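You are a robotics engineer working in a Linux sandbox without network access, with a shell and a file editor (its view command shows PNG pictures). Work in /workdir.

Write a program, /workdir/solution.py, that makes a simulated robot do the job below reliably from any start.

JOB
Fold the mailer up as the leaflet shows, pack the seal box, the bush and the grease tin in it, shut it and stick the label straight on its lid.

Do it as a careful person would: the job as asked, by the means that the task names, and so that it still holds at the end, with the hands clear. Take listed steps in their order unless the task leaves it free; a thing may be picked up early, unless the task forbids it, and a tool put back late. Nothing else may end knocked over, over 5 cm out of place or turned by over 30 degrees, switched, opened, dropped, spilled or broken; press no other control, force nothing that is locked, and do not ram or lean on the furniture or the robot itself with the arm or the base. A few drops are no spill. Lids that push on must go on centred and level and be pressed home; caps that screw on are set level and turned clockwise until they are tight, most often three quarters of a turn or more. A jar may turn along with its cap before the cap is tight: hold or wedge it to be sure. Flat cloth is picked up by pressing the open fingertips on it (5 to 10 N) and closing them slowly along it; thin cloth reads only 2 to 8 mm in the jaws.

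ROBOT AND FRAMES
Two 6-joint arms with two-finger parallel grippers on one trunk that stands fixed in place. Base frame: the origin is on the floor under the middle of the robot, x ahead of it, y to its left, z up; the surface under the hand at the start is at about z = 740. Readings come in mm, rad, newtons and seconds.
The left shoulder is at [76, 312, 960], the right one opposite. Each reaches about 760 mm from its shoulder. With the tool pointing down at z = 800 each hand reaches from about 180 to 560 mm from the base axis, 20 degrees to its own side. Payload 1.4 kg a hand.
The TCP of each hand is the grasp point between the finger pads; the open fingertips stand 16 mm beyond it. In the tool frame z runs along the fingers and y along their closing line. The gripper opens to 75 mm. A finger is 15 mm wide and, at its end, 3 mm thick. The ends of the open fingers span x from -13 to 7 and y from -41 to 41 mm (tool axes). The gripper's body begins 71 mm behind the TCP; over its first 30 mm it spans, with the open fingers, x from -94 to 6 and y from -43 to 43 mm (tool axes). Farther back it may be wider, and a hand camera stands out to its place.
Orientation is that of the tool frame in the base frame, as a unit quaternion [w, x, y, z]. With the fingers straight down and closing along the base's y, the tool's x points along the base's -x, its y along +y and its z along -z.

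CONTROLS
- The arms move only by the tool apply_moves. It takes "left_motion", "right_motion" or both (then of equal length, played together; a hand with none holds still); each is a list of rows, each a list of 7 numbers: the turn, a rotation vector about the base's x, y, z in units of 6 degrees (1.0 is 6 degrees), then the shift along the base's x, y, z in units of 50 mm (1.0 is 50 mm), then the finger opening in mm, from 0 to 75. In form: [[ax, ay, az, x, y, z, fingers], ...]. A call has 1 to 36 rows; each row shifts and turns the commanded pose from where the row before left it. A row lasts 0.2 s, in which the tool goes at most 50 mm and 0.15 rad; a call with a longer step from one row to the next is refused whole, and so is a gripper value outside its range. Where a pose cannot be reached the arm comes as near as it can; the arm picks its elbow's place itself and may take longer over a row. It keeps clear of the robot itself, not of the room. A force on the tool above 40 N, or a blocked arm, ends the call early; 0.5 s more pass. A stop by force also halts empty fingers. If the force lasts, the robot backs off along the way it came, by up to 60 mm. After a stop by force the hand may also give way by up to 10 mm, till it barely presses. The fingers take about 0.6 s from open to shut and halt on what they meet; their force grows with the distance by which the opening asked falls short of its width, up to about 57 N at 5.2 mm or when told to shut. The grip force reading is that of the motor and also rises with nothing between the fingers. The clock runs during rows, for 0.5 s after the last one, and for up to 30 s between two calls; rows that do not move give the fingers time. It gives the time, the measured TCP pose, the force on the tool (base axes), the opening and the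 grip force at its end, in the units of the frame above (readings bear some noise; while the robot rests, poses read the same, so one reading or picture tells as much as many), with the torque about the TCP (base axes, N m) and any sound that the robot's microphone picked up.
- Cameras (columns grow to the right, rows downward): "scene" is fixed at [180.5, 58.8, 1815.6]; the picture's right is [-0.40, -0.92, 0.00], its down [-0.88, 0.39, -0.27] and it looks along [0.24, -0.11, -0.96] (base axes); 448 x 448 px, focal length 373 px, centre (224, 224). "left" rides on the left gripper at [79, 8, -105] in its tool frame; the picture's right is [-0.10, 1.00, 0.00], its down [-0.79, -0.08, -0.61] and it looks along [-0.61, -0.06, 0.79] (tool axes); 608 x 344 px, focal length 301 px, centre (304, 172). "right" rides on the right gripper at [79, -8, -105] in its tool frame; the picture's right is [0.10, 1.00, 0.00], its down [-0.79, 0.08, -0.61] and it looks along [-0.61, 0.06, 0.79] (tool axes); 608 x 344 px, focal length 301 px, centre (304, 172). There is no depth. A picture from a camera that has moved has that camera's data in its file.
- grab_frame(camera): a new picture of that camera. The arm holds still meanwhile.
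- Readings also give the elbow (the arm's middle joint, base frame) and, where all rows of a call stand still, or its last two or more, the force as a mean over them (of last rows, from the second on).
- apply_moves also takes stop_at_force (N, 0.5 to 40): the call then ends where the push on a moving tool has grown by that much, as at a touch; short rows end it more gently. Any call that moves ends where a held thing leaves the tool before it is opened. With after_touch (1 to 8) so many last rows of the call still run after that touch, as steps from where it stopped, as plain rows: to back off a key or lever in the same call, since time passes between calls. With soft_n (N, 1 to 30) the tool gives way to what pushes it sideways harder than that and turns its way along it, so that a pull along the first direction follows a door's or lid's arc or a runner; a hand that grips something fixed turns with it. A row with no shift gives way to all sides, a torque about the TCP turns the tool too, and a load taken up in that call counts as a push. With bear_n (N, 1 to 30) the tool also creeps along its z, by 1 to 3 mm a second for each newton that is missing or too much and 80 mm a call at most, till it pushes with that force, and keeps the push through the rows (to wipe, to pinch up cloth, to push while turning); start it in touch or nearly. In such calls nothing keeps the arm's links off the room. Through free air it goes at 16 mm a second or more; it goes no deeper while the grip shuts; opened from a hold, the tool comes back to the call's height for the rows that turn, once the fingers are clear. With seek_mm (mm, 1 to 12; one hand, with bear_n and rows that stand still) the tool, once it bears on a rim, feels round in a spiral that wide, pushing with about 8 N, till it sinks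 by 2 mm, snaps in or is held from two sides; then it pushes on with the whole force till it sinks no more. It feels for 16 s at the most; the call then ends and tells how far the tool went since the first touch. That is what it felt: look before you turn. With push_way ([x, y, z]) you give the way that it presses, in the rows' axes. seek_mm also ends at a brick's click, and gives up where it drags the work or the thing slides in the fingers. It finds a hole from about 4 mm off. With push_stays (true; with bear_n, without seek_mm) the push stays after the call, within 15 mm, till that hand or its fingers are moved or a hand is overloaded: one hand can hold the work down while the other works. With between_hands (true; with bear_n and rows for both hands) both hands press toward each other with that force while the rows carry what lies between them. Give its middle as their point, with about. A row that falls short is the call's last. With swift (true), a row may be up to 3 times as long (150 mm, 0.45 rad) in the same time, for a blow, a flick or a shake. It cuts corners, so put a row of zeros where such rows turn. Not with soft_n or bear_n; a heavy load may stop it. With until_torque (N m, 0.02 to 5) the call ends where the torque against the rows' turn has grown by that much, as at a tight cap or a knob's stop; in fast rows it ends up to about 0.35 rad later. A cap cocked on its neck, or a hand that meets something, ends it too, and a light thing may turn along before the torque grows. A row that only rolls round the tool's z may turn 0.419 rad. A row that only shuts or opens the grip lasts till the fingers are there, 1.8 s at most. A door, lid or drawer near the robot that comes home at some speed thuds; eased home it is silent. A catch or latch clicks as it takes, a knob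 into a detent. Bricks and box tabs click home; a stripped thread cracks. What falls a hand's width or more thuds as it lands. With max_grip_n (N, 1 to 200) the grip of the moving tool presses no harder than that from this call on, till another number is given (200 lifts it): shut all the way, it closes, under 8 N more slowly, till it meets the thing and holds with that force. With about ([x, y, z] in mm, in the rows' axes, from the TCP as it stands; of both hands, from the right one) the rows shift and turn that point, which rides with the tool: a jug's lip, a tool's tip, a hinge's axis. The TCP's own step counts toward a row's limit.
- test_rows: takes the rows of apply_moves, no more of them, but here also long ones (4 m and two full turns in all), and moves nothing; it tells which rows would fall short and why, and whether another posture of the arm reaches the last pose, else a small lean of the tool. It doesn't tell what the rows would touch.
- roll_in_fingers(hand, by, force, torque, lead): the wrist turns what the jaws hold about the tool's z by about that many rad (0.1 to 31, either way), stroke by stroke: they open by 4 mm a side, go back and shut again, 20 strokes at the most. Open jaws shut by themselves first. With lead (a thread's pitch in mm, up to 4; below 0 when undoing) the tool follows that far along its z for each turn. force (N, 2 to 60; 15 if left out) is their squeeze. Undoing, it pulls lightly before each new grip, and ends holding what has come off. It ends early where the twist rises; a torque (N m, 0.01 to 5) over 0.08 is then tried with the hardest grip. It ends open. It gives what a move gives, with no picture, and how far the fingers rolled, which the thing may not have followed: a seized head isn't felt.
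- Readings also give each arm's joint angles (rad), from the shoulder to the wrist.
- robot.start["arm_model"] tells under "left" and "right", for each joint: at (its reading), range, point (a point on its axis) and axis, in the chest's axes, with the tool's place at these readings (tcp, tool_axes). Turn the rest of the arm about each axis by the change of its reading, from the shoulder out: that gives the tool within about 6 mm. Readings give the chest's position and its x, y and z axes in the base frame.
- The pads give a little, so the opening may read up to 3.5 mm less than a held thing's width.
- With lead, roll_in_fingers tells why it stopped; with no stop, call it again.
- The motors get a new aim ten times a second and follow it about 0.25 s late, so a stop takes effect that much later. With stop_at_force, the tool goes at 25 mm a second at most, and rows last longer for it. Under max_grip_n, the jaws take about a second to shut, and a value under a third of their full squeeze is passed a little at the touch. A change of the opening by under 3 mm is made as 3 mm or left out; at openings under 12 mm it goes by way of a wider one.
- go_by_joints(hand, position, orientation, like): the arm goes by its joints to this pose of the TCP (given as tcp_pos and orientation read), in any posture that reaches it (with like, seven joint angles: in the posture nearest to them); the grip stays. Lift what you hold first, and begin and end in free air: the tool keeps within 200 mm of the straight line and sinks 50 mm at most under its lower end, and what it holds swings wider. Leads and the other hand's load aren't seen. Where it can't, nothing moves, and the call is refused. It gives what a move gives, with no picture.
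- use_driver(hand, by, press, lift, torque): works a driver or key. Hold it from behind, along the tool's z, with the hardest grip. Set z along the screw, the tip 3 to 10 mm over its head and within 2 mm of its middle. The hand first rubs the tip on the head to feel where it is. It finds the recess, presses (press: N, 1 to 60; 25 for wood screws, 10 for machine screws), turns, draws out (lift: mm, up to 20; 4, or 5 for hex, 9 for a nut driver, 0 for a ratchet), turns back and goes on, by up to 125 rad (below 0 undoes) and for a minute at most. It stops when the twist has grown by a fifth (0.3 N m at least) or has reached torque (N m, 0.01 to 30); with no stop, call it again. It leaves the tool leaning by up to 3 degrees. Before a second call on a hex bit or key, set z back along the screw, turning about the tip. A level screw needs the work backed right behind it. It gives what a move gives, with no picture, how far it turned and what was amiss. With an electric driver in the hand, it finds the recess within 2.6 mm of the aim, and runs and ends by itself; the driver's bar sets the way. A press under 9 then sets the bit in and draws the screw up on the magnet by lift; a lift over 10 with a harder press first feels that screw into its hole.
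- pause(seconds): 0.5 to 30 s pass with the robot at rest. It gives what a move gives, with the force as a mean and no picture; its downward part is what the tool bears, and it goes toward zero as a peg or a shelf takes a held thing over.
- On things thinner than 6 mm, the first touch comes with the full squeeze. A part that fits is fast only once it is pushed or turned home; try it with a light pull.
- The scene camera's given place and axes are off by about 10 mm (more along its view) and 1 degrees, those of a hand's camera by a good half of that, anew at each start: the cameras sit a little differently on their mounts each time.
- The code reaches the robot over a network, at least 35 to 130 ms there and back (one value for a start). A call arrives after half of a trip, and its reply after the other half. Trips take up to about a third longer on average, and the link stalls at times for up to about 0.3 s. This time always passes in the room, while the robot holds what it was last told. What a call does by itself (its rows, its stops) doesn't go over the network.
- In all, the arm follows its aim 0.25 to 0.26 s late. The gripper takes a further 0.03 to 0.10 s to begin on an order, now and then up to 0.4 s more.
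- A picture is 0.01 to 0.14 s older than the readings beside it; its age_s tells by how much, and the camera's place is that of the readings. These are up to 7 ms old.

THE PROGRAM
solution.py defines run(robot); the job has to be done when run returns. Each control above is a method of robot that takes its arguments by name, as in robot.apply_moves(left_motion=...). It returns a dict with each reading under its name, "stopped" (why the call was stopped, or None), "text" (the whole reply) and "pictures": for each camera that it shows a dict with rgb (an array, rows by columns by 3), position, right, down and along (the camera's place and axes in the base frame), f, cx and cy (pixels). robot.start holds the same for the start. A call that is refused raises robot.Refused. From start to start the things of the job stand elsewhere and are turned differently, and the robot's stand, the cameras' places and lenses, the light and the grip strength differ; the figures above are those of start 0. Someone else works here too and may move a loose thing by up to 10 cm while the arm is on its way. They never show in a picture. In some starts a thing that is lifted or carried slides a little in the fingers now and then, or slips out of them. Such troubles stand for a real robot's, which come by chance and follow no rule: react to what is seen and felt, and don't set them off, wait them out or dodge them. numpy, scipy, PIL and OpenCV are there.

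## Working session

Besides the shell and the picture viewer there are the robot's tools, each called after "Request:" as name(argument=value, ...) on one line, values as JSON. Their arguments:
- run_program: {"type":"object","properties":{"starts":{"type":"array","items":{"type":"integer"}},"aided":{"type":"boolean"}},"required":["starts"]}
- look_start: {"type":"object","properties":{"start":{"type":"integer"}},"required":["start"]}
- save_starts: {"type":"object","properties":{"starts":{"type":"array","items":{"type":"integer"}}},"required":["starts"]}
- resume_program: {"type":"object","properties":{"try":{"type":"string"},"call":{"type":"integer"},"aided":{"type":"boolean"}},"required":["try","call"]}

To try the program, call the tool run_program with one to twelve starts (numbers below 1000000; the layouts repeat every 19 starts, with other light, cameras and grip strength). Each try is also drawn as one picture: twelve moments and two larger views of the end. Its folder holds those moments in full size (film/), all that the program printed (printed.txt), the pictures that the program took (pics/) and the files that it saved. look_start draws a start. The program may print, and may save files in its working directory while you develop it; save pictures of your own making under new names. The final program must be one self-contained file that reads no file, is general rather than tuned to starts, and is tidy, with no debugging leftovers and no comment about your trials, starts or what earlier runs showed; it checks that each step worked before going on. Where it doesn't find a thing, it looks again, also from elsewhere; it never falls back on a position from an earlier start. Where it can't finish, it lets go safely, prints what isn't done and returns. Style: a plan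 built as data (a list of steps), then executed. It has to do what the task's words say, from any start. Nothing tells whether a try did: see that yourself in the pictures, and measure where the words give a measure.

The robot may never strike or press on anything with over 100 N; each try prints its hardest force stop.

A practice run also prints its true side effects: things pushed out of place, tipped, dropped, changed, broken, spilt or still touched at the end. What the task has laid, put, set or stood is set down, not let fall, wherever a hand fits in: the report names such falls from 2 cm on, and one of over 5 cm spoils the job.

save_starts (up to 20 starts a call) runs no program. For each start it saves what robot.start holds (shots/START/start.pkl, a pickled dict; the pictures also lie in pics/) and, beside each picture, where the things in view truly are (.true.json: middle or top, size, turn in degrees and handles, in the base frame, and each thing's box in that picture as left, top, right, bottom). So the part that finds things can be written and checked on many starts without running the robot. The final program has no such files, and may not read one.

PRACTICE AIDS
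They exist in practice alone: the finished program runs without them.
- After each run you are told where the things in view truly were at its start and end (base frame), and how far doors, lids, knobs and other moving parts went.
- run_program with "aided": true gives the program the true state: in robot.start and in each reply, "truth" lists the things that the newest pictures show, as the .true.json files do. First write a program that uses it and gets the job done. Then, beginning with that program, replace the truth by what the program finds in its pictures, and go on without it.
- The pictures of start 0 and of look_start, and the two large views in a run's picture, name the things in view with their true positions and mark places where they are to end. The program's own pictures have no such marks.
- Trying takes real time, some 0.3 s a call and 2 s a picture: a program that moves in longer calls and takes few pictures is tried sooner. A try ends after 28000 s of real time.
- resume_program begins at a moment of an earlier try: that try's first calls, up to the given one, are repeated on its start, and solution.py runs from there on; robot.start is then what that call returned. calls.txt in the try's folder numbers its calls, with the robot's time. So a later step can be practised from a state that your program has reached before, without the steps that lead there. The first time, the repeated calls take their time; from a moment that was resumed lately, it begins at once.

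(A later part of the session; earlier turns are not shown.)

```bash
cd /workdir && wc -l dev/src/*.py && cat dev/src/7_label.py
```

```text
   336 dev/src/1_arm.py
   440 dev/src/2_see.py
   177 dev/src/2_things.py
   384 dev/src/3_cell.py
   345 dev/src/4_fold.py
   165 dev/src/5_lid.py
   174 dev/src/6_pack.py
   171 dev/src/7_label.py
   235 dev/src/8_place.py
   142 dev/src/9_plan.py
  2569 total


# ---------------------------------------------------------------- the label

LABEL_GOAL, LID_HEIGHT = vec(20, 0, 0), 60
SHUT = {"front wall": 90, "back wall": 90, "lid": 91, "tuck flap": 88}
# How far from its middle the label is pinched, by what angle and depth it then hangs down, and its turn as it is laid.
LABEL_PINCH, LABEL_DROOP, LABEL_SAG, LABEL_TWIST = 32, 8, 5, -0.8


def label_way(place, grasp, height, grip=0, pace=12):
    """The pose that pinches the near end of a label at this place and height; `grasp` is turn, flip and pitch."""
    turn, flip, pitch = grasp
    axes = rz(turn) @ attitude(90 - 90 * flip, 0, pitch * flip)
    return Side(Mailer(place), RIGHT).way((0, -LABEL_PINCH, height), axes, grip, pace=pace)


def off_label(way, turn, more=0):
    """This pinch drawn back till the fingers, turned as they are, are clear of the label's end."""
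    return withdrawn(way, (LABEL_SIZE[0] / 2 - LABEL_PINCH + 7 * abs(sind(turn))) / cosd(turn) + 8 + more)


def label_goal(mailer):
    return vec(*(mailer.origin + mailer.axes @ LABEL_GOAL)[:2], mailer.place[2])


def flattest(cell, place, height, turn, flip, points=np.zeros((0, 3))):
    """The flattest grasp of a label at this place that the arm has room for, the more after failures, after its merit."""
    options = []
    for pitch in range(79, 54, -3):
        way = label_way(place, (turn, flip, pitch), height, 26)
        ways = way, off_label(way, turn), raised(off_label(way, turn), 45)
        lack = max(0, 10 + 3 * len(cell.failures) - min(*map(cell.arms[RIGHT].room, ways), hand_gap(way, points) + 3))
        options.append((pitch - 5 * lack, (turn, flip, pitch)))
        if not lack:
            break
    return max(options)


def label_grasp(cell):
    """The grasp that suits both the feeder and the lid best."""
    feeder, options = feeder_points(cell.label, -19), []
    for turn, flip in product(np.arange(-52.5, 53, 7.5), (1, -1)):
        merit, grasp = flattest(cell, cell.label, FEEDER_HEIGHT, turn, flip, feeder)
        if merit > 20:
            on_lid = max(flattest(cell, goal, LID_HEIGHT, turn, flip)[0] - cost
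                         for goal, cost in (((440, -40, -95), 0), ((470, -60, -75), 10)))
            options.append((min(merit + 8, on_lid) + 0.1 * on_lid - 0.15 * abs(turn), grasp))
    if not options:
        raise Trouble("the label is out of reach")
    return max(options)[1]


def look_at_label(cell):
    """Finds the label's place on the feeder anew, from as steeply above as the arm allows."""
    middle = vec(*cell.label[:2], TABLE + FEEDER_HEIGHT)
    hovers = [Way(middle + axes @ (22, 0, -85), axes, 75)
              for lean in (-10, 0, 15, 30) for heading in (180, 140) for axes in [attitude(heading, lean)]]
    for hover in [way for way in hovers if cell.arms[RIGHT].room(way) > 10][:3]:
        cell.travel({RIGHT: hover}, still=1)
        view = cell.view(RIGHT)
        for place in spot_label([view]), cell.label:
            if place is not None:
                off, share = fit_label(view, vec(*place[:2], middle[2]), rz(place[2]))
                if share > 0.6:
                    return place + off
    raise Trouble("the label is not on its feeder")


def take_label(cell):
    """Pinches the end of the label that stands out over the feeder, and peels it off. Returns the grasp."""
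    cell.park(LEFT)
    cell.label = look_at_label(cell)
    grasp = label_grasp(cell)
    pinch = label_way(cell.label, grasp, FEEDER_HEIGHT, 26)
    cell.travel({RIGHT: raised(off_label(pinch, grasp[0]), 45)}, still=1)
    cell.move({RIGHT: [off_label(pinch, grasp[0], 2)]}, free=True)
    cell.move({RIGHT: [off_label(pinch, grasp[0]), pinch]}, still=1)
    cell.move({RIGHT: [pinch._replace(grip=0)]}, still=5, grip_force=20)
    lifted = raised(pinch._replace(tip=pinch.tip + 10 * pinch.axes[:, 2] * (1, 1, 0), grip=0), 35, 6)
    cell.move({RIGHT: [lifted, raised(lifted, 25, 10)]})
    return grasp


def label_presser(frame, u, v, force):
    """The left hand's pose that presses on the label at this point from its middle."""
    return frame.way((-LABEL_GOAL[0] - u, v, LID_HEIGHT + 2), attitude(0, 30), 22, force=-UP * force)


def overlook_lid(cell):
    """Takes the left hand to where its camera sees the whole lid between the open fingers, as steeply as it can."""
    ways = [cell.side(LEFT).way((-LABEL_GOAL[0], 0, LID_HEIGHT + 20) + axes @ (80, 0, -105), axes, 75)
            for lean in (3, 12, 22) for head in (0, -20, 20, 40) for axes in [attitude(head, lean)]]
    cell.travel({LEFT: max(ways, key=lambda way: min(cell.room(LEFT, way), cell.arms_gap({LEFT: way}) - 12, 16))}, still=1)
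    cell.mailer = cell.mailer.changed(folds=SHUT)


def sight_label(cell, goal, grasp):
    """The place to aim at for the held label to come down on its goal, as the left hand's camera sees both."""
    turn, flip, pitch = grasp
    axes = rz(goal[2] + turn) @ rx(pitch - 90) @ rz(-turn) @ rx(-LABEL_DROOP)
    middle = cell.arms[RIGHT].pose()[0] + LABEL_PINCH * axes[:, 1] - LABEL_SAG * UP
    view, mailer = cell.look_closely(LEFT, covers=[middle + block((-42, 42), (-52, 52), (0,)) @ axes.T])
    off, share = fit_label(view, middle, axes)
    if share < 0.22:
        cell.held_label = None
        raise Trouble("the label is not in the fingers")
    skew = wrap(np.degrees(np.arctan2(axes[1, 0], axes[0, 0])) - goal[2])
    return label_goal(mailer) - off - (0, 0, skew + LABEL_TWIST)


def lay_label(cell, grasp, sight=sight_label):
    """Lays the held label on the lid, far end first, and draws the finger out while the other hand holds it down."""
    frame, goal = cell.side(LEFT), label_goal(cell.mailer)
    length = LABEL_SIZE[0] / 2 + LABEL_PINCH
    touch = length * sind(90 - grasp[2] + LABEL_DROOP)

    def lowered(height):
        way = label_way(goal, grasp, LID_HEIGHT + height, pace=5)
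        shortening = length - np.sqrt(length ** 2 - min(height, touch) ** 2)
        return way._replace(tip=way.tip + shortening * unit(way.axes[:, 2] * (1, 1, 0)))

    cell.travel({RIGHT: lowered(touch + 45)._replace(pace=30)}, still=1)
    cell.move({RIGHT: [lowered(touch + 18)]}, free=True)
    overlook_lid(cell)
    goal = sight(cell, goal, grasp)
    cell.move({RIGHT: [lowered(touch + 16)]}, free=True, still=1)
    cell.move({RIGHT: [lowered(height) for height in (touch + 14, touch, touch * 0.7, touch * 0.4, 5)]})
    cell.move({LEFT: landing(label_presser(frame, 0, 22, 7), 35)})
    held, cell.held_label = cell.arms[RIGHT].goal, None
    loose = held._replace(tip=held.tip - 8 * grasp[1] * held.axes[:, 1], grip=16)
    clear = off_label(loose, grasp[0])._replace(pace=4)
    cell.move({RIGHT: [loose] * 3 + [clear, raised(clear, 45)]}, grip_force=200)
    let_go(cell, LEFT)


def smooth_label(cell):
    """Presses the label on all over, from its middle outward; last and hardest at the front, which seats the lid."""
    frame = cell.side(LEFT)
    cell.park(RIGHT)
    cell.travel({LEFT: raised(label_presser(frame, 0, 0, 7), 50)}, still=1)
    for v, force in (0, 7), (27, 7), (-27, 10):
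        cell.move({LEFT: [way for u in (0, -25, 25) for press in [label_presser(frame, u, v, force)]
                          for way in landing(press, 16)[::2] + [press, press, raised(press, 0), raised(press, 16)]]})
    let_go(cell, LEFT)


def bring_label(cell):
    cell.held_label = cell.held_label or take_label(cell)
    merit, grasp = flattest(cell, label_goal(cell.mailer), LID_HEIGHT, *cell.held_label[:2])
    if merit < 20:
        raise Trouble("the lid is out of the label's reach")
    lay_label(cell, grasp)
    cell.park(RIGHT, LEFT)


def sketch_label(cell):
    """What is rehearsed of bringing the label: the arm's bulk at the feeder, and the poses at the lid."""
    grasp = label_grasp(cell)
    pinch = label_way(cell.label, grasp, FEEDER_HEIGHT, 26)
    cell.bulk = np.concatenate([cell.arms[RIGHT].body(way) for way in (pinch, off_label(pinch, grasp[0], 2))])
    lay_label(cell, (*grasp[:2], 64), lambda cell, goal, grasp: goal)


def labelled(cell, most_shift, most_turn):
    """Whether the label is seen lying on the lid, no further off its goal than this."""
    cell.park(RIGHT)
    overlook_lid(cell)
    view, mailer = cell.look_closely(LEFT)
    off, share = fit_label(view, vec(*label_goal(mailer)[:2], TABLE + LID_HEIGHT), mailer.axes)
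    return share > 0.5 and norm(off[:2]) < most_shift and abs(off[2]) < most_turn
```

```bash
cd /workdir && cat dev/src/6_pack.py
```

```text
# ---------------------------------------------------------------- the parts

def column(points, top):
    return np.concatenate([np.c_[points, np.full(len(points), TABLE + z)] for z in np.linspace(4, top, 2 + int(top) // 25)])


def part_rim(name, place):
    """Points round a part's footprint."""
    if name != "seal box":
        return ring(place, PARTS[name].size[1] / 2)
    return place[:2] + (ring(vec(0, 0), 50).clip((-35, -23), (35, 23)) @ rz(place[2])[:2, :2].T)


def obstacles(cell, without=None):
    """Points on the mailer and the loose parts."""
    loose = [column(part_rim(name, place), 18) for name, place in cell.parts.items() if name != without]
    card = cell.mailer.surface(10)
    return np.concatenate(loose + [card[card[:, 2] > TABLE + 6]])


def grasp_at(name, place, heading, lean, tilt=0):
    opening = PARTS[name].width + 22
    height = 3.5 + 7 * abs(sind(lean)) + 0.4 * opening * abs(sind(tilt))
    return Way(vec(*place[:2], TABLE + height), attitude(heading, lean, tilt), opening, pace=12)


def choose_grasp(cell, name, leans, tilts, missed):
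    """The hand and the heading, lean and tilt with which it takes a part most freely; None if there is no room.

    Choices that have `missed` the part count for less.
    """
    place, points, options = cell.parts[name], obstacles(cell, name), []
    headings = place[2] % 180 + vec(0, 180) if name == "seal box" else np.arange(45, 316, 15)
    side = LEFT if place[1] > -60 else RIGHT
    for pose in product(headings, leans, tilts):
        grasp = grasp_at(name, place, *pose)
        room = min(cell.arms[side].room(grasp), cell.arms[side].room(raised(grasp, 45)), 3 * hand_gap(grasp, points),
                   2 * cell.table.gap(hand_points(grasp)), 10 * (hand_points(grasp)[:, 2].min() - TABLE))
        faults = 0.02 * abs(pose[0] - 195) + 0.05 * abs(pose[1] - 20) + abs(pose[2]) + 3 * missed.count((side, pose))
        options += [(min(room, 30) - faults, pose)] * int(room > 6)
    return (side, max(options)[1]) if options else None


def sight_part(cell, name, side):
    """Where this hand's camera sees a part lying on the table; None if it does not."""
    return spot_part(name, [cell.view(side)], lambda middle: cell.table.gap(vec((*middle, TABLE))) > 10)


def look_at_part(cell, name, side, pose):
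    """Looks at a part from as steeply above as the arm allows. Tells whether it still lies where it did."""
    place, (heading, lean, tilt) = cell.parts[name], pose
    hovers = [withdrawn(grasp_at(name, place, heading, angle, slant), 85)
              for slant in (tilt, 2 * tilt) for angle in np.linspace(min(lean, 0), lean, 4)]
    cell.travel({side: max(hovers, key=lambda way: min(cell.arms[side].room(way), 10))}, still=1)
    seen = sight_part(cell, name, side)
    cell.parts[name] = find_part(cell, name) if seen is None else seen
    return seen is not None and norm(seen[:2] - place[:2]) < 25 and (name != "seal box" or abs(wrap(seen[2] - place[2], 180)) < 12)


def find_part(cell, name):
    """Looks for a part all over the table."""
    for side in LEFT, RIGHT:
        for way in lookouts(side)[::-1]:
            if hand_gap(way, obstacles(cell)) > 45:
                cell.travel({side: way}, still=1)
                place = sight_part(cell, name, side)
                if place is not None:
                    return place
    raise Trouble(f"the {name} is not to be seen")


def lift(cell, name, side, pose):
    """Grips a part and lifts it a little. Tells whether it has come along."""
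    place, (heading, lean, tilt) = cell.parts[name], pose
    grasp = grasp_at(name, place, heading + wrap(place[2] - heading, 180) * (name == "seal box"), lean, tilt)
    cell.move({side: [raised(grasp, 30, 20)]}, free=True)
    cell.move({side: [raised(grasp, 28), grasp]}, still=1)
    cell.move({side: [grasp._replace(grip=0)]}, still=8, grip_force=PARTS[name].force)
    cell.held_part = side, name, grasp
    if cell.grips(side, name):
        cell.move({side: [raised(grasp._replace(grip=0), 35, 12)]}, free=True)
    if not cell.grips(side, name):
        putting_back = [grasp._replace(grip=0)] + [grasp] * 4
        cell.move({side: putting_back * cell.clamps(side, 4) + [withdrawn(grasp, 45)]}, grip_force=200)
    return bool(cell.held_part)


def pick(cell, name, leans, tilts=(0,)):
    """Takes a part off the table. Returns the hand with its heading, lean and tilt, or None if there is no room."""
    missed = []
    for _ in range(8):
        choice = choose_grasp(cell, name, leans, tilts, missed)
        if choice is None:
            return None
        cell.park(-choice[0])
        if look_at_part(cell, name, *choice):
            if lift(cell, name, *choice):
                del cell.parts[name]
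                return choice
            missed.append(choice)
    raise Trouble(f"the {name} is not to be got hold of")


def set_down(cell, side, way, height):
    """Lowers what a hand holds from this height till it stands, lets go and rises again."""
    arm = cell.arms[side]
    held = way._replace(grip=0)
    cell.move({side: [raised(held, height, 20)]}, free=True)
    cell.move({side: [raised(held, height - 2), raised(held, 12, 10), raised(held, -2, 4)]}, still=1)
    cell.held_part = None
    loose = raised(way, -1, 10)._replace(grip=arm.width + 9)
    cell.move({side: [loose] * 4 + [raised(loose, 25, 10), raised(loose, height + 15, 20)]}, grip_force=200)


def put_in(cell, name, side=LEFT):
    """Sets the held part down in its place in the mailer."""
    part = PARTS[name]
    height = grasp_at(name, (0, 0), 0, part.lean).tip[2] - TABLE + CARD

    def target(frame, v=part.place[1]):
        return frame.way((part.place[0] * frame.sign, v, height), attitude(-90, part.lean), 0)

    cell.travel({side: raised(target(cell.side(side), -25), 125)}, still=1)
    if cell.grips(side, name):
        set_down(cell, side, target(cell.aim(side)), 78)


def distance_to(spots, points):
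    return norm(spots[:, None, :2] - points[:, :2]).min(1, initial=500)


def move_aside(cell, name):
    """Moves a part to where it is out of the way and easy to take for packing."""
    choice = pick(cell, name, range(-40, 51, 15), (0, -7, 7, -11, 11))
    if choice is None:
        raise Trouble(f"there is no room to take the {name}")
    side, (_, lean, tilt) = choice
    arm, spots = cell.arms[side], block(np.arange(260, 561, 20), -side * np.arange(160, 581, 20), (TABLE,))
    rooms = np.min([distance_to(spots, cell.keep_clear) - 55, distance_to(spots, obstacles(cell)) - 60,
                    cell.table.gap(spots[:, None]) - 55, cell.table.behind_edge(spots) - 60], 0)
    merits, options = rooms.clip(max=30) - 0.03 * norm(spots[:, :2] - (430, -330 * side)), []
    for k, heading in product(np.argsort(-merits)[:120], 180 - side * vec(0, 25)):
        room = min(arm.room(raised(grasp_at(name, spots[k], heading, *pose), height))
                   for pose in ((lean, tilt), (PARTS[name].lean, 0)) for height in (0, 60))
        options.append((merits[k] + 3 * min(room, 20), *spots[k, :2], heading))
    place = vec(*max(options)[1:])
    way = grasp_at(name, place, place[2], lean, tilt)._replace(grip=0)
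    cell.travel({side: raised(way, 40, 25)}, still=1)
    if cell.grips(side, name):
        set_down(cell, side, way, 30)
    else:
        place = find_part(cell, name)
    cell.parts[name] = place


def pack(cell, name):
    for _ in range(3):
        choice = pick(cell, name, (PARTS[name].lean,))
        if choice:
            return put_in(cell, name, choice[0])
        move_aside(cell, name)


def packed(cell, name):
    """Whether the part is seen in the mailer. If it has got lost on its way there, it is looked for."""
    if sum(area_inside(name, cell.mailer, view) for view in cell.views) > 0.45 * PARTS[name].width ** 2:
        cell.parts.pop(name, None)
    elif name not in cell.parts:
        place = find_part(cell, name)
        if (np.abs((place - cell.mailer.place)[:2] @ cell.mailer.axes[:2, :2]) > (85, 54)).any():
            cell.parts[name] = place
    return name not in cell.parts
```

```bash
cd /workdir && cat dev/src/3_cell.py
```

```text
# ---------------------------------------------------------------- the robot and what it knows

class Side:
    """Turns poses given for the mailer's right side into waypoints for its right or left side."""

    def __init__(self, mailer, sign):
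        self.origin, self.sign = mailer.origin, sign
        self.turn = mailer.axes * (sign, 1, 1)
        self.folds = {name.replace(NAME[sign] + " ", ""): angle for name, angle in mailer.folds.items()}

    def spot(self, panel, u, v, folds=()):
        """Where a point of the blank is with these creases changed, and the way that its inner face looks."""
        folds = {**self.folds, **dict(folds)}
        axes, shifts = Mailer((0, 0, 0), {name: folds.get(name.replace("right ", ""), 0) for name in PANELS}).frames()
        number = list(PANELS).index(panel if panel in PANELS else "right " + panel)
        return axes[number] @ vec(u, v, 0) + shifts[number] - UP * TABLE, axes[number][:, 2]

    def way(self, point, axes, grip, finger=0, force=(0, 0, 0), pace=40):
        """Puts the end of a pad (finger +1 or -1, by the tool's y) or the middle (0) at `point`, pushing there."""
        offset = self.turn @ axes[:, 1] * finger * grip / 2
        force = self.turn @ vec(*force)
        return Way(self.origin + self.turn @ vec(*point) - offset, self.turn @ axes * (1, self.sign, 1),
                   grip, np.r_[force, np.cross(offset / 1000, force)], pace)

    def pushing(self, way, *force):
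        return way._replace(load=np.r_[self.turn @ vec(*force), 0, 0, 0], pace=6)

    def shifted(self, way, *shift, pace=30):
        return way._replace(tip=way.tip + self.turn @ vec(*shift), load=np.zeros(6), pace=pace)


def raised(way, height, pace=40):
    return way._replace(tip=way.tip + UP * height, load=np.zeros(6), pace=pace)


def parked(side):
    return Way(vec(290, -380 * side, 930), attitude(180), 0)


class Cell:
    """The robot, its arms, and the latest knowledge of the mailer and the table."""

    def __init__(self, robot):
        self.robot = robot
        self.arms = {side: Arm(side, robot.start) for side in NAME}
        self.gains = {camera: white_balance(picture["rgb"]) for camera, picture in robot.start["pictures"].items()}
        self.mailer = Mailer((340, 0, -90))
        self.table = self.label = self.held_part = self.held_label = None
        self.parts, self.needs, self.keep_clear = {}, {}, np.zeros((0, 3))
        self.clicked, self.views, self.failures = False, [], []

    def side(self, sign):
        return Side(self.mailer, sign)

    def room(self, side, *ways):
        """How freely a hand takes all these poses, within its arm's reach and off what stands on the table."""
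        return min(min(self.arms[side].room(way), self.table.gap(hand_points(way)) - 4) for way in ways)

    def move(self, paths, by_joints=False, free=False, still=0, grip_force=None):
        """Takes the hands along their waypoints together; `free` says that they end touching nothing."""
        samples = {side: self.arms[side].sample(ways, by_joints) for side, ways in paths.items()}
        count = max(map(len, samples.values())) + still
        for side, path in samples.items():
            if min(joint_margin(joints) for joints, _, _ in path) < 0:
                raise Trouble(f"the {NAME[side]} hand cannot reach there")
            path += path[-1:] * (count - len(path))
        options = {"max_grip_n": grip_force} if grip_force else {}
        done = 0
        while done < count:
            done += self.play({side: path[done:done + 36] for side, path in samples.items()}, options)
        for side, ways in paths.items():
            self.arms[side].goal = ways[-1]
            if free:
                self.arms[side].trim()

    def travel(self, goals, still=0):
        """Takes the hands to poses in free air, over or round what is in their way; in turn if they would meet."""
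        routes = {side: route(self, side, goals) if self.table else [goals[side]] for side in goals}
        if len(goals) > 1:
            right, left = ([Way(*arm.pose(joints), grip) for joints, grip, _ in arm.sample(routes[side], True)]
                           for side, arm in self.arms.items())
            gaps = [self.arms_gap({RIGHT: a, LEFT: b}) for a, b in zip(right, left)]
            if min(gaps) < min(25, gaps[0], gaps[-1]):
                for side in sorted((LEFT, RIGHT), key=lambda side: -self.arms_gap({side: goals[side]})):
                    self.travel({side: goals[side]}, still)
                return
        self.move(routes, True, True, still)

    def arms_gap(self, ways):
        """How far the arms are apart, up to 50 mm, with the hands at these poses or else where they are."""
        right, left = (ways.get(side, self.arms[side].goal) for side in (RIGHT, LEFT))
        points = self.arms[LEFT].body(left)
        return min(hand_gap(right, points), self.arms[RIGHT].link_gap(right, points))

    def play(self, paths, options):
        """Plays samples and tells how many were done.

        Card that slips from between the fingers only delays them, and a hand that presses too hard presses anew with less.
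        """
        fault = self.send({NAME[side] + "_motion": [self.arms[side].row(*row) for row in path]
                           for side, path in paths.items()}, options)
        if not fault:
            return 36
        stop = re.search(r"row (\d+) \((\w+) hand\).*(left the tool|passed its limit)", fault)
        if not stop:
            for side in NAME if "blocked" in fault else paths:
                self.arms[side].restart()
            raise Trouble(fault)
        self.press_anew({side: path[:int(stop[1])][-1] for side, path in paths.items()}, "limit" in fault and stop[2], fault)
        return int(stop[1])

    def press_anew(self, samples, overloaded, fault):
        """After a stop has made both hands go slack: winds them up again, one that was overloaded less."""
        goals = {side: arm.goal for side, arm in self.arms.items()}
        samples = {side: samples.get(side, (arm.aim, arm.goal.grip, arm.load)) for side, arm in self.arms.items()}
        self.take(self.robot.pause(seconds=0.8))
        for side, arm in self.arms.items():
            arm.restart()
            if arm.name == overloaded:
                arm.most_force = 0.8 * min(arm.most_force, norm(samples[side][2][:3]))
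        if min(arm.most_force for arm in self.arms.values()) < 4.2:
            raise Trouble(fault)
        self.play({side: [(joints, grip, load * share) for share in np.linspace(0, 1, 8)]
                   for side, (joints, grip, load) in samples.items()}, {})
        for side, arm in self.arms.items():
            arm.goal = goals[side]

    def send(self, motions, options):
        """Gives the robot these rows. Returns what went wrong, if anything did."""
        try:
            reply = self.robot.apply_moves(**motions, **options)
            fault = reply["stopped"] or ("out of reach" in reply["text"] and "an arm fell short")
        except self.robot.Refused as refusal:
            reply, fault = self.robot.pause(seconds=0.5), str(refusal)
        self.take(reply)
        return fault

    def take(self, reply):
        self.clicked |= "click" in reply["text"]
        for arm in self.arms.values():
            arm.read(reply)

    def hands(self):
        return [part @ axes.T + tip for arm in self.arms.values()
                for tip, axes in [arm.pose()] for part in hand_parts(arm.width)]

    def picture(self, camera):
        picture = self.robot.grab_frame(camera=camera)["pictures"][camera]
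        return {**picture, "rgb": (picture["rgb"] * self.gains[camera]).round().clip(0, 255).astype(np.uint8)}

    def view(self, side):
        arm = self.arms[side]
        picture = self.picture(arm.name)
        place, axes = arm.camera(arm.joints, arm.gravity(arm.joints), arm.errors)
        view = View(picture, place, axes, [part for part in self.hands() if norm(part.mean(0) - place) > 40] + [TRUNK])
        view.side, view.joints, view.torques = side, arm.joints, arm.gravity(arm.joints)
        return view

    def scene_view(self):
        picture = self.picture("scene")
        axes = np.c_[picture["right"], picture["down"], picture["along"]]
        return View(picture, vec(*picture["position"]), axes, self.hands() + [TRUNK])

    def home(self):
        """Takes the hands to where their cameras overlook the mailer from its front corners."""
        frame = Mailer(self.mailer.place.clip((340, -120, -105), (460, 120, -75)))
        self.travel({side: Side(frame, side).way((150, -85, 215), attitude(-35, 20), 75 * (not self.holds(side)))
                     for side in NAME})
        for arm in self.arms.values():
            arm.most_force = 30

    def abreast(self, side):
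        """The pose from which a hand's camera overlooks the mailer from its side."""
        ways = [self.side(side).way((165, v, 180), attitude(head, 28), 75 * (not self.holds(side)))
                for v in (0, -25, 30, -50, 60, -85, 90) for head in (-10, 15, -30)]
        return max(ways, key=lambda way: min(self.arms[side].room(way), 15))

    def holds(self, side):
        return bool(self.held_label and side == RIGHT or self.held_part and side == self.held_part[0])

    def look(self, creases=(), shift=0):
        """Finds the mailer anew. It may have been shifted by this much and its creases turned to these angles, or not."""
        before, self.mailer = self.mailer, self.mailer.changed(shift)
        self.home()
        views = [self.view(side) for side in NAME]
        self.travel({side: self.abreast(side) for side in NAME})
        views += [self.view(side) for side in NAME]
        old = before.folds
        ranges = {name: (min(old[name], angle) - 15, max(old[name] + 6, angle + 15)) for name, angle in dict(creases).items()}
        guesses = [before.changed(shift, creases), before]
        guesses += [guess.changed(folds={"floor": guess.folds["back wall"]})
                    for guess in guesses if 3 < guess.folds["back wall"] < 25]
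        mailer, share = track(guesses, views, ranges)
        if share < 0.83:
            wide = views + [self.scene_view()]
            ranges = {name: (min(angle - 6, -15), 115) for name, angle in mailer.folds.items() if name in ranges or angle > 3}
            mailer, share = track(guesses + [search_place(guess, wide, (120, 120, 30)) for guess in guesses], views, ranges)
        if share < 0.4:
            raise Trouble("the mailer is not to be made out")
        self.mailer, self.views = mailer.changed(folds={"floor": 0}), views

    def look_closely(self, side, creases=(), covers=()):
        """A view from where this hand is, and the mailer as it shows there beside these covering bodies."""
        view, fits = self.view(side), []
        for reaches in (8, 4, 3), (24, 12, 6, 3):
            trial = copy(view)
            trial.hidden = view.hidden | view.covered(covers)
            mailer = refine(self.mailer, [trial], creases, reaches)
            fits.append((*support(mailer, [trial]), trial.place, trial.axes, mailer))
        found, sought, view.place, view.axes, mailer = max(fits, key=lambda fit: fit[0])
        if found < 0.5 * sought - 15:
            raise Trouble("the mailer is not where it was")
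        return view, mailer

    def watch(self, folds, ranges=None):
        """The mailer as both cameras show it from where they are, with these creases near the guess or within ranges."""
        guess, views = self.mailer.changed(folds=folds), [self.view(side) for side in NAME]
        return track([guess], views, ranges)[0] if ranges else refine(guess, views, list(folds), (12, 6, 3))

    def aim(self, side, creases=()):
        """Looks from close by. Returns the mailer's side, shifted by what this hand is off by here."""
        view, seen = self.look_closely(side, creases)
        tip = self.arms[side].pose()[0]
        true_tip = view.place + view.axes @ view.read[1].T @ (tip - view.read[0])
        self.mailer = Mailer(self.mailer.place, seen.folds)
        frame = Side(seen, side)
        frame.origin = frame.origin + tip - true_tip
        return frame

    def grips(self, side, name):
        """Whether this part is in the fingers."""
        if abs(self.arms[side].width - PARTS[name].width) > 10:
            self.held_part = None
        return bool(self.held_part)

    def clamps(self, side, excess):
        """Whether something keeps the fingers this much wider than they were told to be."""
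        return bool(self.arms[side].width > self.arms[side].goal.grip + excess)

    def park(self, *sides):
        self.travel({side: parked(side) for side in sides})


def route(cell, side, goals):
    """The waypoints by which an arm gets to its goal soonest while it keeps off everything."""
    arm, start, end = cell.arms[side], cell.arms[side].goal, goals[side]
    points = np.r_[obstacles(cell), cell.arms[-side].body(goals.get(-side, cell.arms[-side].goal))]
    frame = cell.side(side)
    held, narrowest = (70 if cell.held_label else 30, arm.width) if cell.holds(side) else (0, 0)

    def clearances(joints, grip):
        """The gaps of the hand, of what it holds and of the arm to the loose things, the fixed ones and the robot."""
        way, links = Way(*arm.pose(joints), max(grip, narrowest)), arm.links(joints)
        cloud, (tcp, axes) = hand_points(way), arm.chain(joints)[:2]
        return np.r_[hand_gap(way, points), cell.table.gap(cloud), cloud[:, 2].min() - TABLE,
                     vec(norm(way.tip - points).min(), cell.table.gap(way.tip[None]), way.tip[2] - TABLE) - held,
                     vec(norm(links[:, None] - points).min(), cell.table.gap(links)) - LINK_RADIUS + 8,
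                     4 * trunk_gap(hand_points(Way(tcp + axes @ TIP, axes, 75))), 2 * (trunk_gap(links) - LINK_OFF_TRUNK)]

    def risk(a, b):
        """What a leg lacks in clearance. Near the start and the goal, the gaps may be as small as they are there."""
        count = 2 + int(np.abs(joints[a] - joints[b]) @ (20, 20, 20, 12, 10, 6) * 0.7)
        gaps = vec(*(clearances(joints[a] + (joints[b] - joints[a]) * k, stops[a].grip + (stops[b].grip - stops[a].grip) * k)
                     for k in np.linspace(0, 1, count + 1)))
        growth = 3 * np.arange(count + 1)[:, None]
        wanted = np.minimum(gaps[0] + growth if a == 0 else 24, gaps[-1] + growth[::-1] if b == 1 else 24)
        return ((wanted.clip(max=24) - 2 - gaps).clip(0).max(1) ** 2).sum() / 40

    detours = [frame.way(point, attitude(head, 25), 0) for point, head in (((215, -35, 135), -90), ((190, -90, 240), -35))]
    for way in start, end:
        detours += [raised(way, 60), raised(way, 150), withdrawn(way, 70), frame.shifted(way, 80, -20, 30), frame.shifted(way, 0, -60, 30)]
    stops = [start, end] + [way._replace(grip=min(start.grip, end.grip), pace=end.pace) for way in detours if arm.room(way) > 4]
    joints = np.array([arm.aim] + [arm.joints_for(way.tip, way.axes) for way in stops[1:]])
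    costs, judged = norm(joints[:, None] - joints) + 0.1, set()
    while True:
        before, legs = shortest_path(costs, indices=0, return_predecessors=True)[1], [(1, 1)]
        while legs[0][0]:
            legs.insert(0, (before[legs[0][0]], legs[0][0]))
        unjudged = set(legs[:-1]) - judged
        if not unjudged:
            return [stops[b] for _, b in legs[:-1]]
        for leg in unjudged:
            costs[leg] += risk(*leg)
        judged |= unjudged


# ---------------------------------------------------------------- calibration

def calibration_poses(arm, mailer, count, variant):
    """Poses, as unlike each other as can be, from which the hand's camera sees the blank."""
    random, poses = np.random.default_rng(variant), []
    for _ in range(4000):
        axes = attitude(random.uniform(30, 330), random.uniform(-30, 25), random.uniform(-35, 35))
        sight = axes @ vec(-0.4, 0, 0.92)
        target = mailer.origin + mailer.axes @ vec(random.uniform(-50, 50), random.uniform(0, 80), 0)
        way = Way(target - sight * random.uniform(240, 380) + axes @ (TIP - arm.camera_place), axes, 75)
        points = hand_points(way)
        if (sight[2] < -0.75 and points[:, 2].min() > TABLE + 105 and 215 < points[:, 0].min()
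                and points[:, 0].max() < 560 and joint_margin(arm.joints_for(way.tip, axes)) > 0.15):
            poses.append(way)
        if len(poses) == 120:
            break
    if len(poses) < count:
        raise Trouble("the blank is not seen within reach")
    postures = np.array([arm.joints_for(way.tip, way.axes) for way in poses]) * (1, 1, 1, 1.5, 1.5, 0.7)
    picks = [np.argmin(norm(postures - postures.mean(0)))]
    while len(picks) < count:
        picks.append(np.argmax(norm(postures[:, None] - postures[picks]).min(1)))
    return [poses[k] for k in picks[:1] + sorted(picks[1:], key=lambda k: postures[k, 5])]


def fit_errors(cell, sights, fingers):
    """Fits both arms' errors and the blank's place to the camera poses and fingertips seen so far."""
    arms, start = list(cell.arms.values()), cell.mailer

    def misfit(x):
        mailer, parts = start.changed(x[36:]), [x[36:] / (50, 50, 20)]
        for arm, errors in zip(arms, x[:36].reshape(2, 18)):
            parts.append((errors - ERROR_MEAN) / ERROR_SPREAD)
            for view, place, axes, weight in (sight for sight in sights if sight[0].side == arm.side):
                camera = arm.camera(view.joints, view.torques, errors)
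                parts.append(weight @ np.r_[mailer.axes.T @ (camera[0] - mailer.origin) - place,
                                            turn_of(mailer.axes.T @ camera[1] @ axes.T) * 3.5])
            if arm.side in fingers:
                points, found, across = fingers[arm.side]
                parts.append(((sights[0][0].project(points, *arm.mount(errors)) - found) * across).sum(1))
        return np.concatenate(parts)

    x = least_squares(misfit, np.r_[arms[0].errors, arms[1].errors, 0, 0, 0], loss="soft_l1", f_scale=2,
                      x_scale=np.r_[ERROR_SPREAD, ERROR_SPREAD, 3, 3, 1], max_nfev=8).x
    cell.mailer = start.changed(x[36:])
    for arm, errors in zip(arms, x[:36].reshape(2, 18)):
        arm.errors = errors
        arm.goal = Way(*arm.pose(arm.aim), arm.goal.grip)
    return np.sqrt(np.mean(misfit(x) ** 2))


def calibrate(cell, variant):
    """Learns each arm's errors from pictures of the flat blank and of the fingertips. Returns the pictures."""
    cell.park(RIGHT, LEFT)
    views = [cell.scene_view()] + survey(cell, (0, 20, -20)[variant])
    cell.mailer = search_place(Mailer((340, 0, -90)), views, (180, 260, 54))
    sights, fingers = [], {}
    for side, arm in cell.arms.items():
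        own = []
        for way in calibration_poses(arm, cell.mailer, 8, variant):
            cell.move({side: [way]}, True, True, still=1)
            view = cell.view(side)
            own.append(view)
            weight = locate_camera(cell.mailer, view)
            if weight is not None:
                back = cell.mailer.axes.T
                sights.append((view, back @ (view.place - cell.mailer.origin), back @ view.axes,
                               weight @ np.kron(np.eye(2), back.T)))
                fit_errors(cell, sights, fingers)
        if sum(view.side == side for view, *_ in sights) < 5:
            raise Trouble(f"the {arm.name} camera does not see the blank's outline")
        fingers[side] = locate_fingers(arm, own)
        misfit = fit_errors(cell, sights, fingers)
        cell.park(side)
        views += own
    if misfit > 2.5:
        raise Trouble("the pictures of the blank do not agree")
    for view in views[1:]:
        arm = cell.arms[view.side]
        view.place, view.axes = arm.camera(view.joints, view.torques, arm.errors)
    return views[1:]


def lookouts(side, turn=0):
    return [Way(vec(x, -y * side, z), attitude(180 + turn * side, lean), 0)
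            for x, y, z, lean in ((250, 480, 920, -12), (250, 300, 900, -18), (330, 150, 930, 0), (400, 380, 940, 0))]


def survey(cell, turn):
    """Pictures of the table to either side, near and far."""
    views = []
    for right, left in zip(lookouts(RIGHT, turn), lookouts(LEFT, turn)):
        cell.move({RIGHT: [right], LEFT: [left]}, True, True, still=1)
        views += [cell.view(side) for side in NAME]
    cell.park(RIGHT, LEFT)
    return views
```

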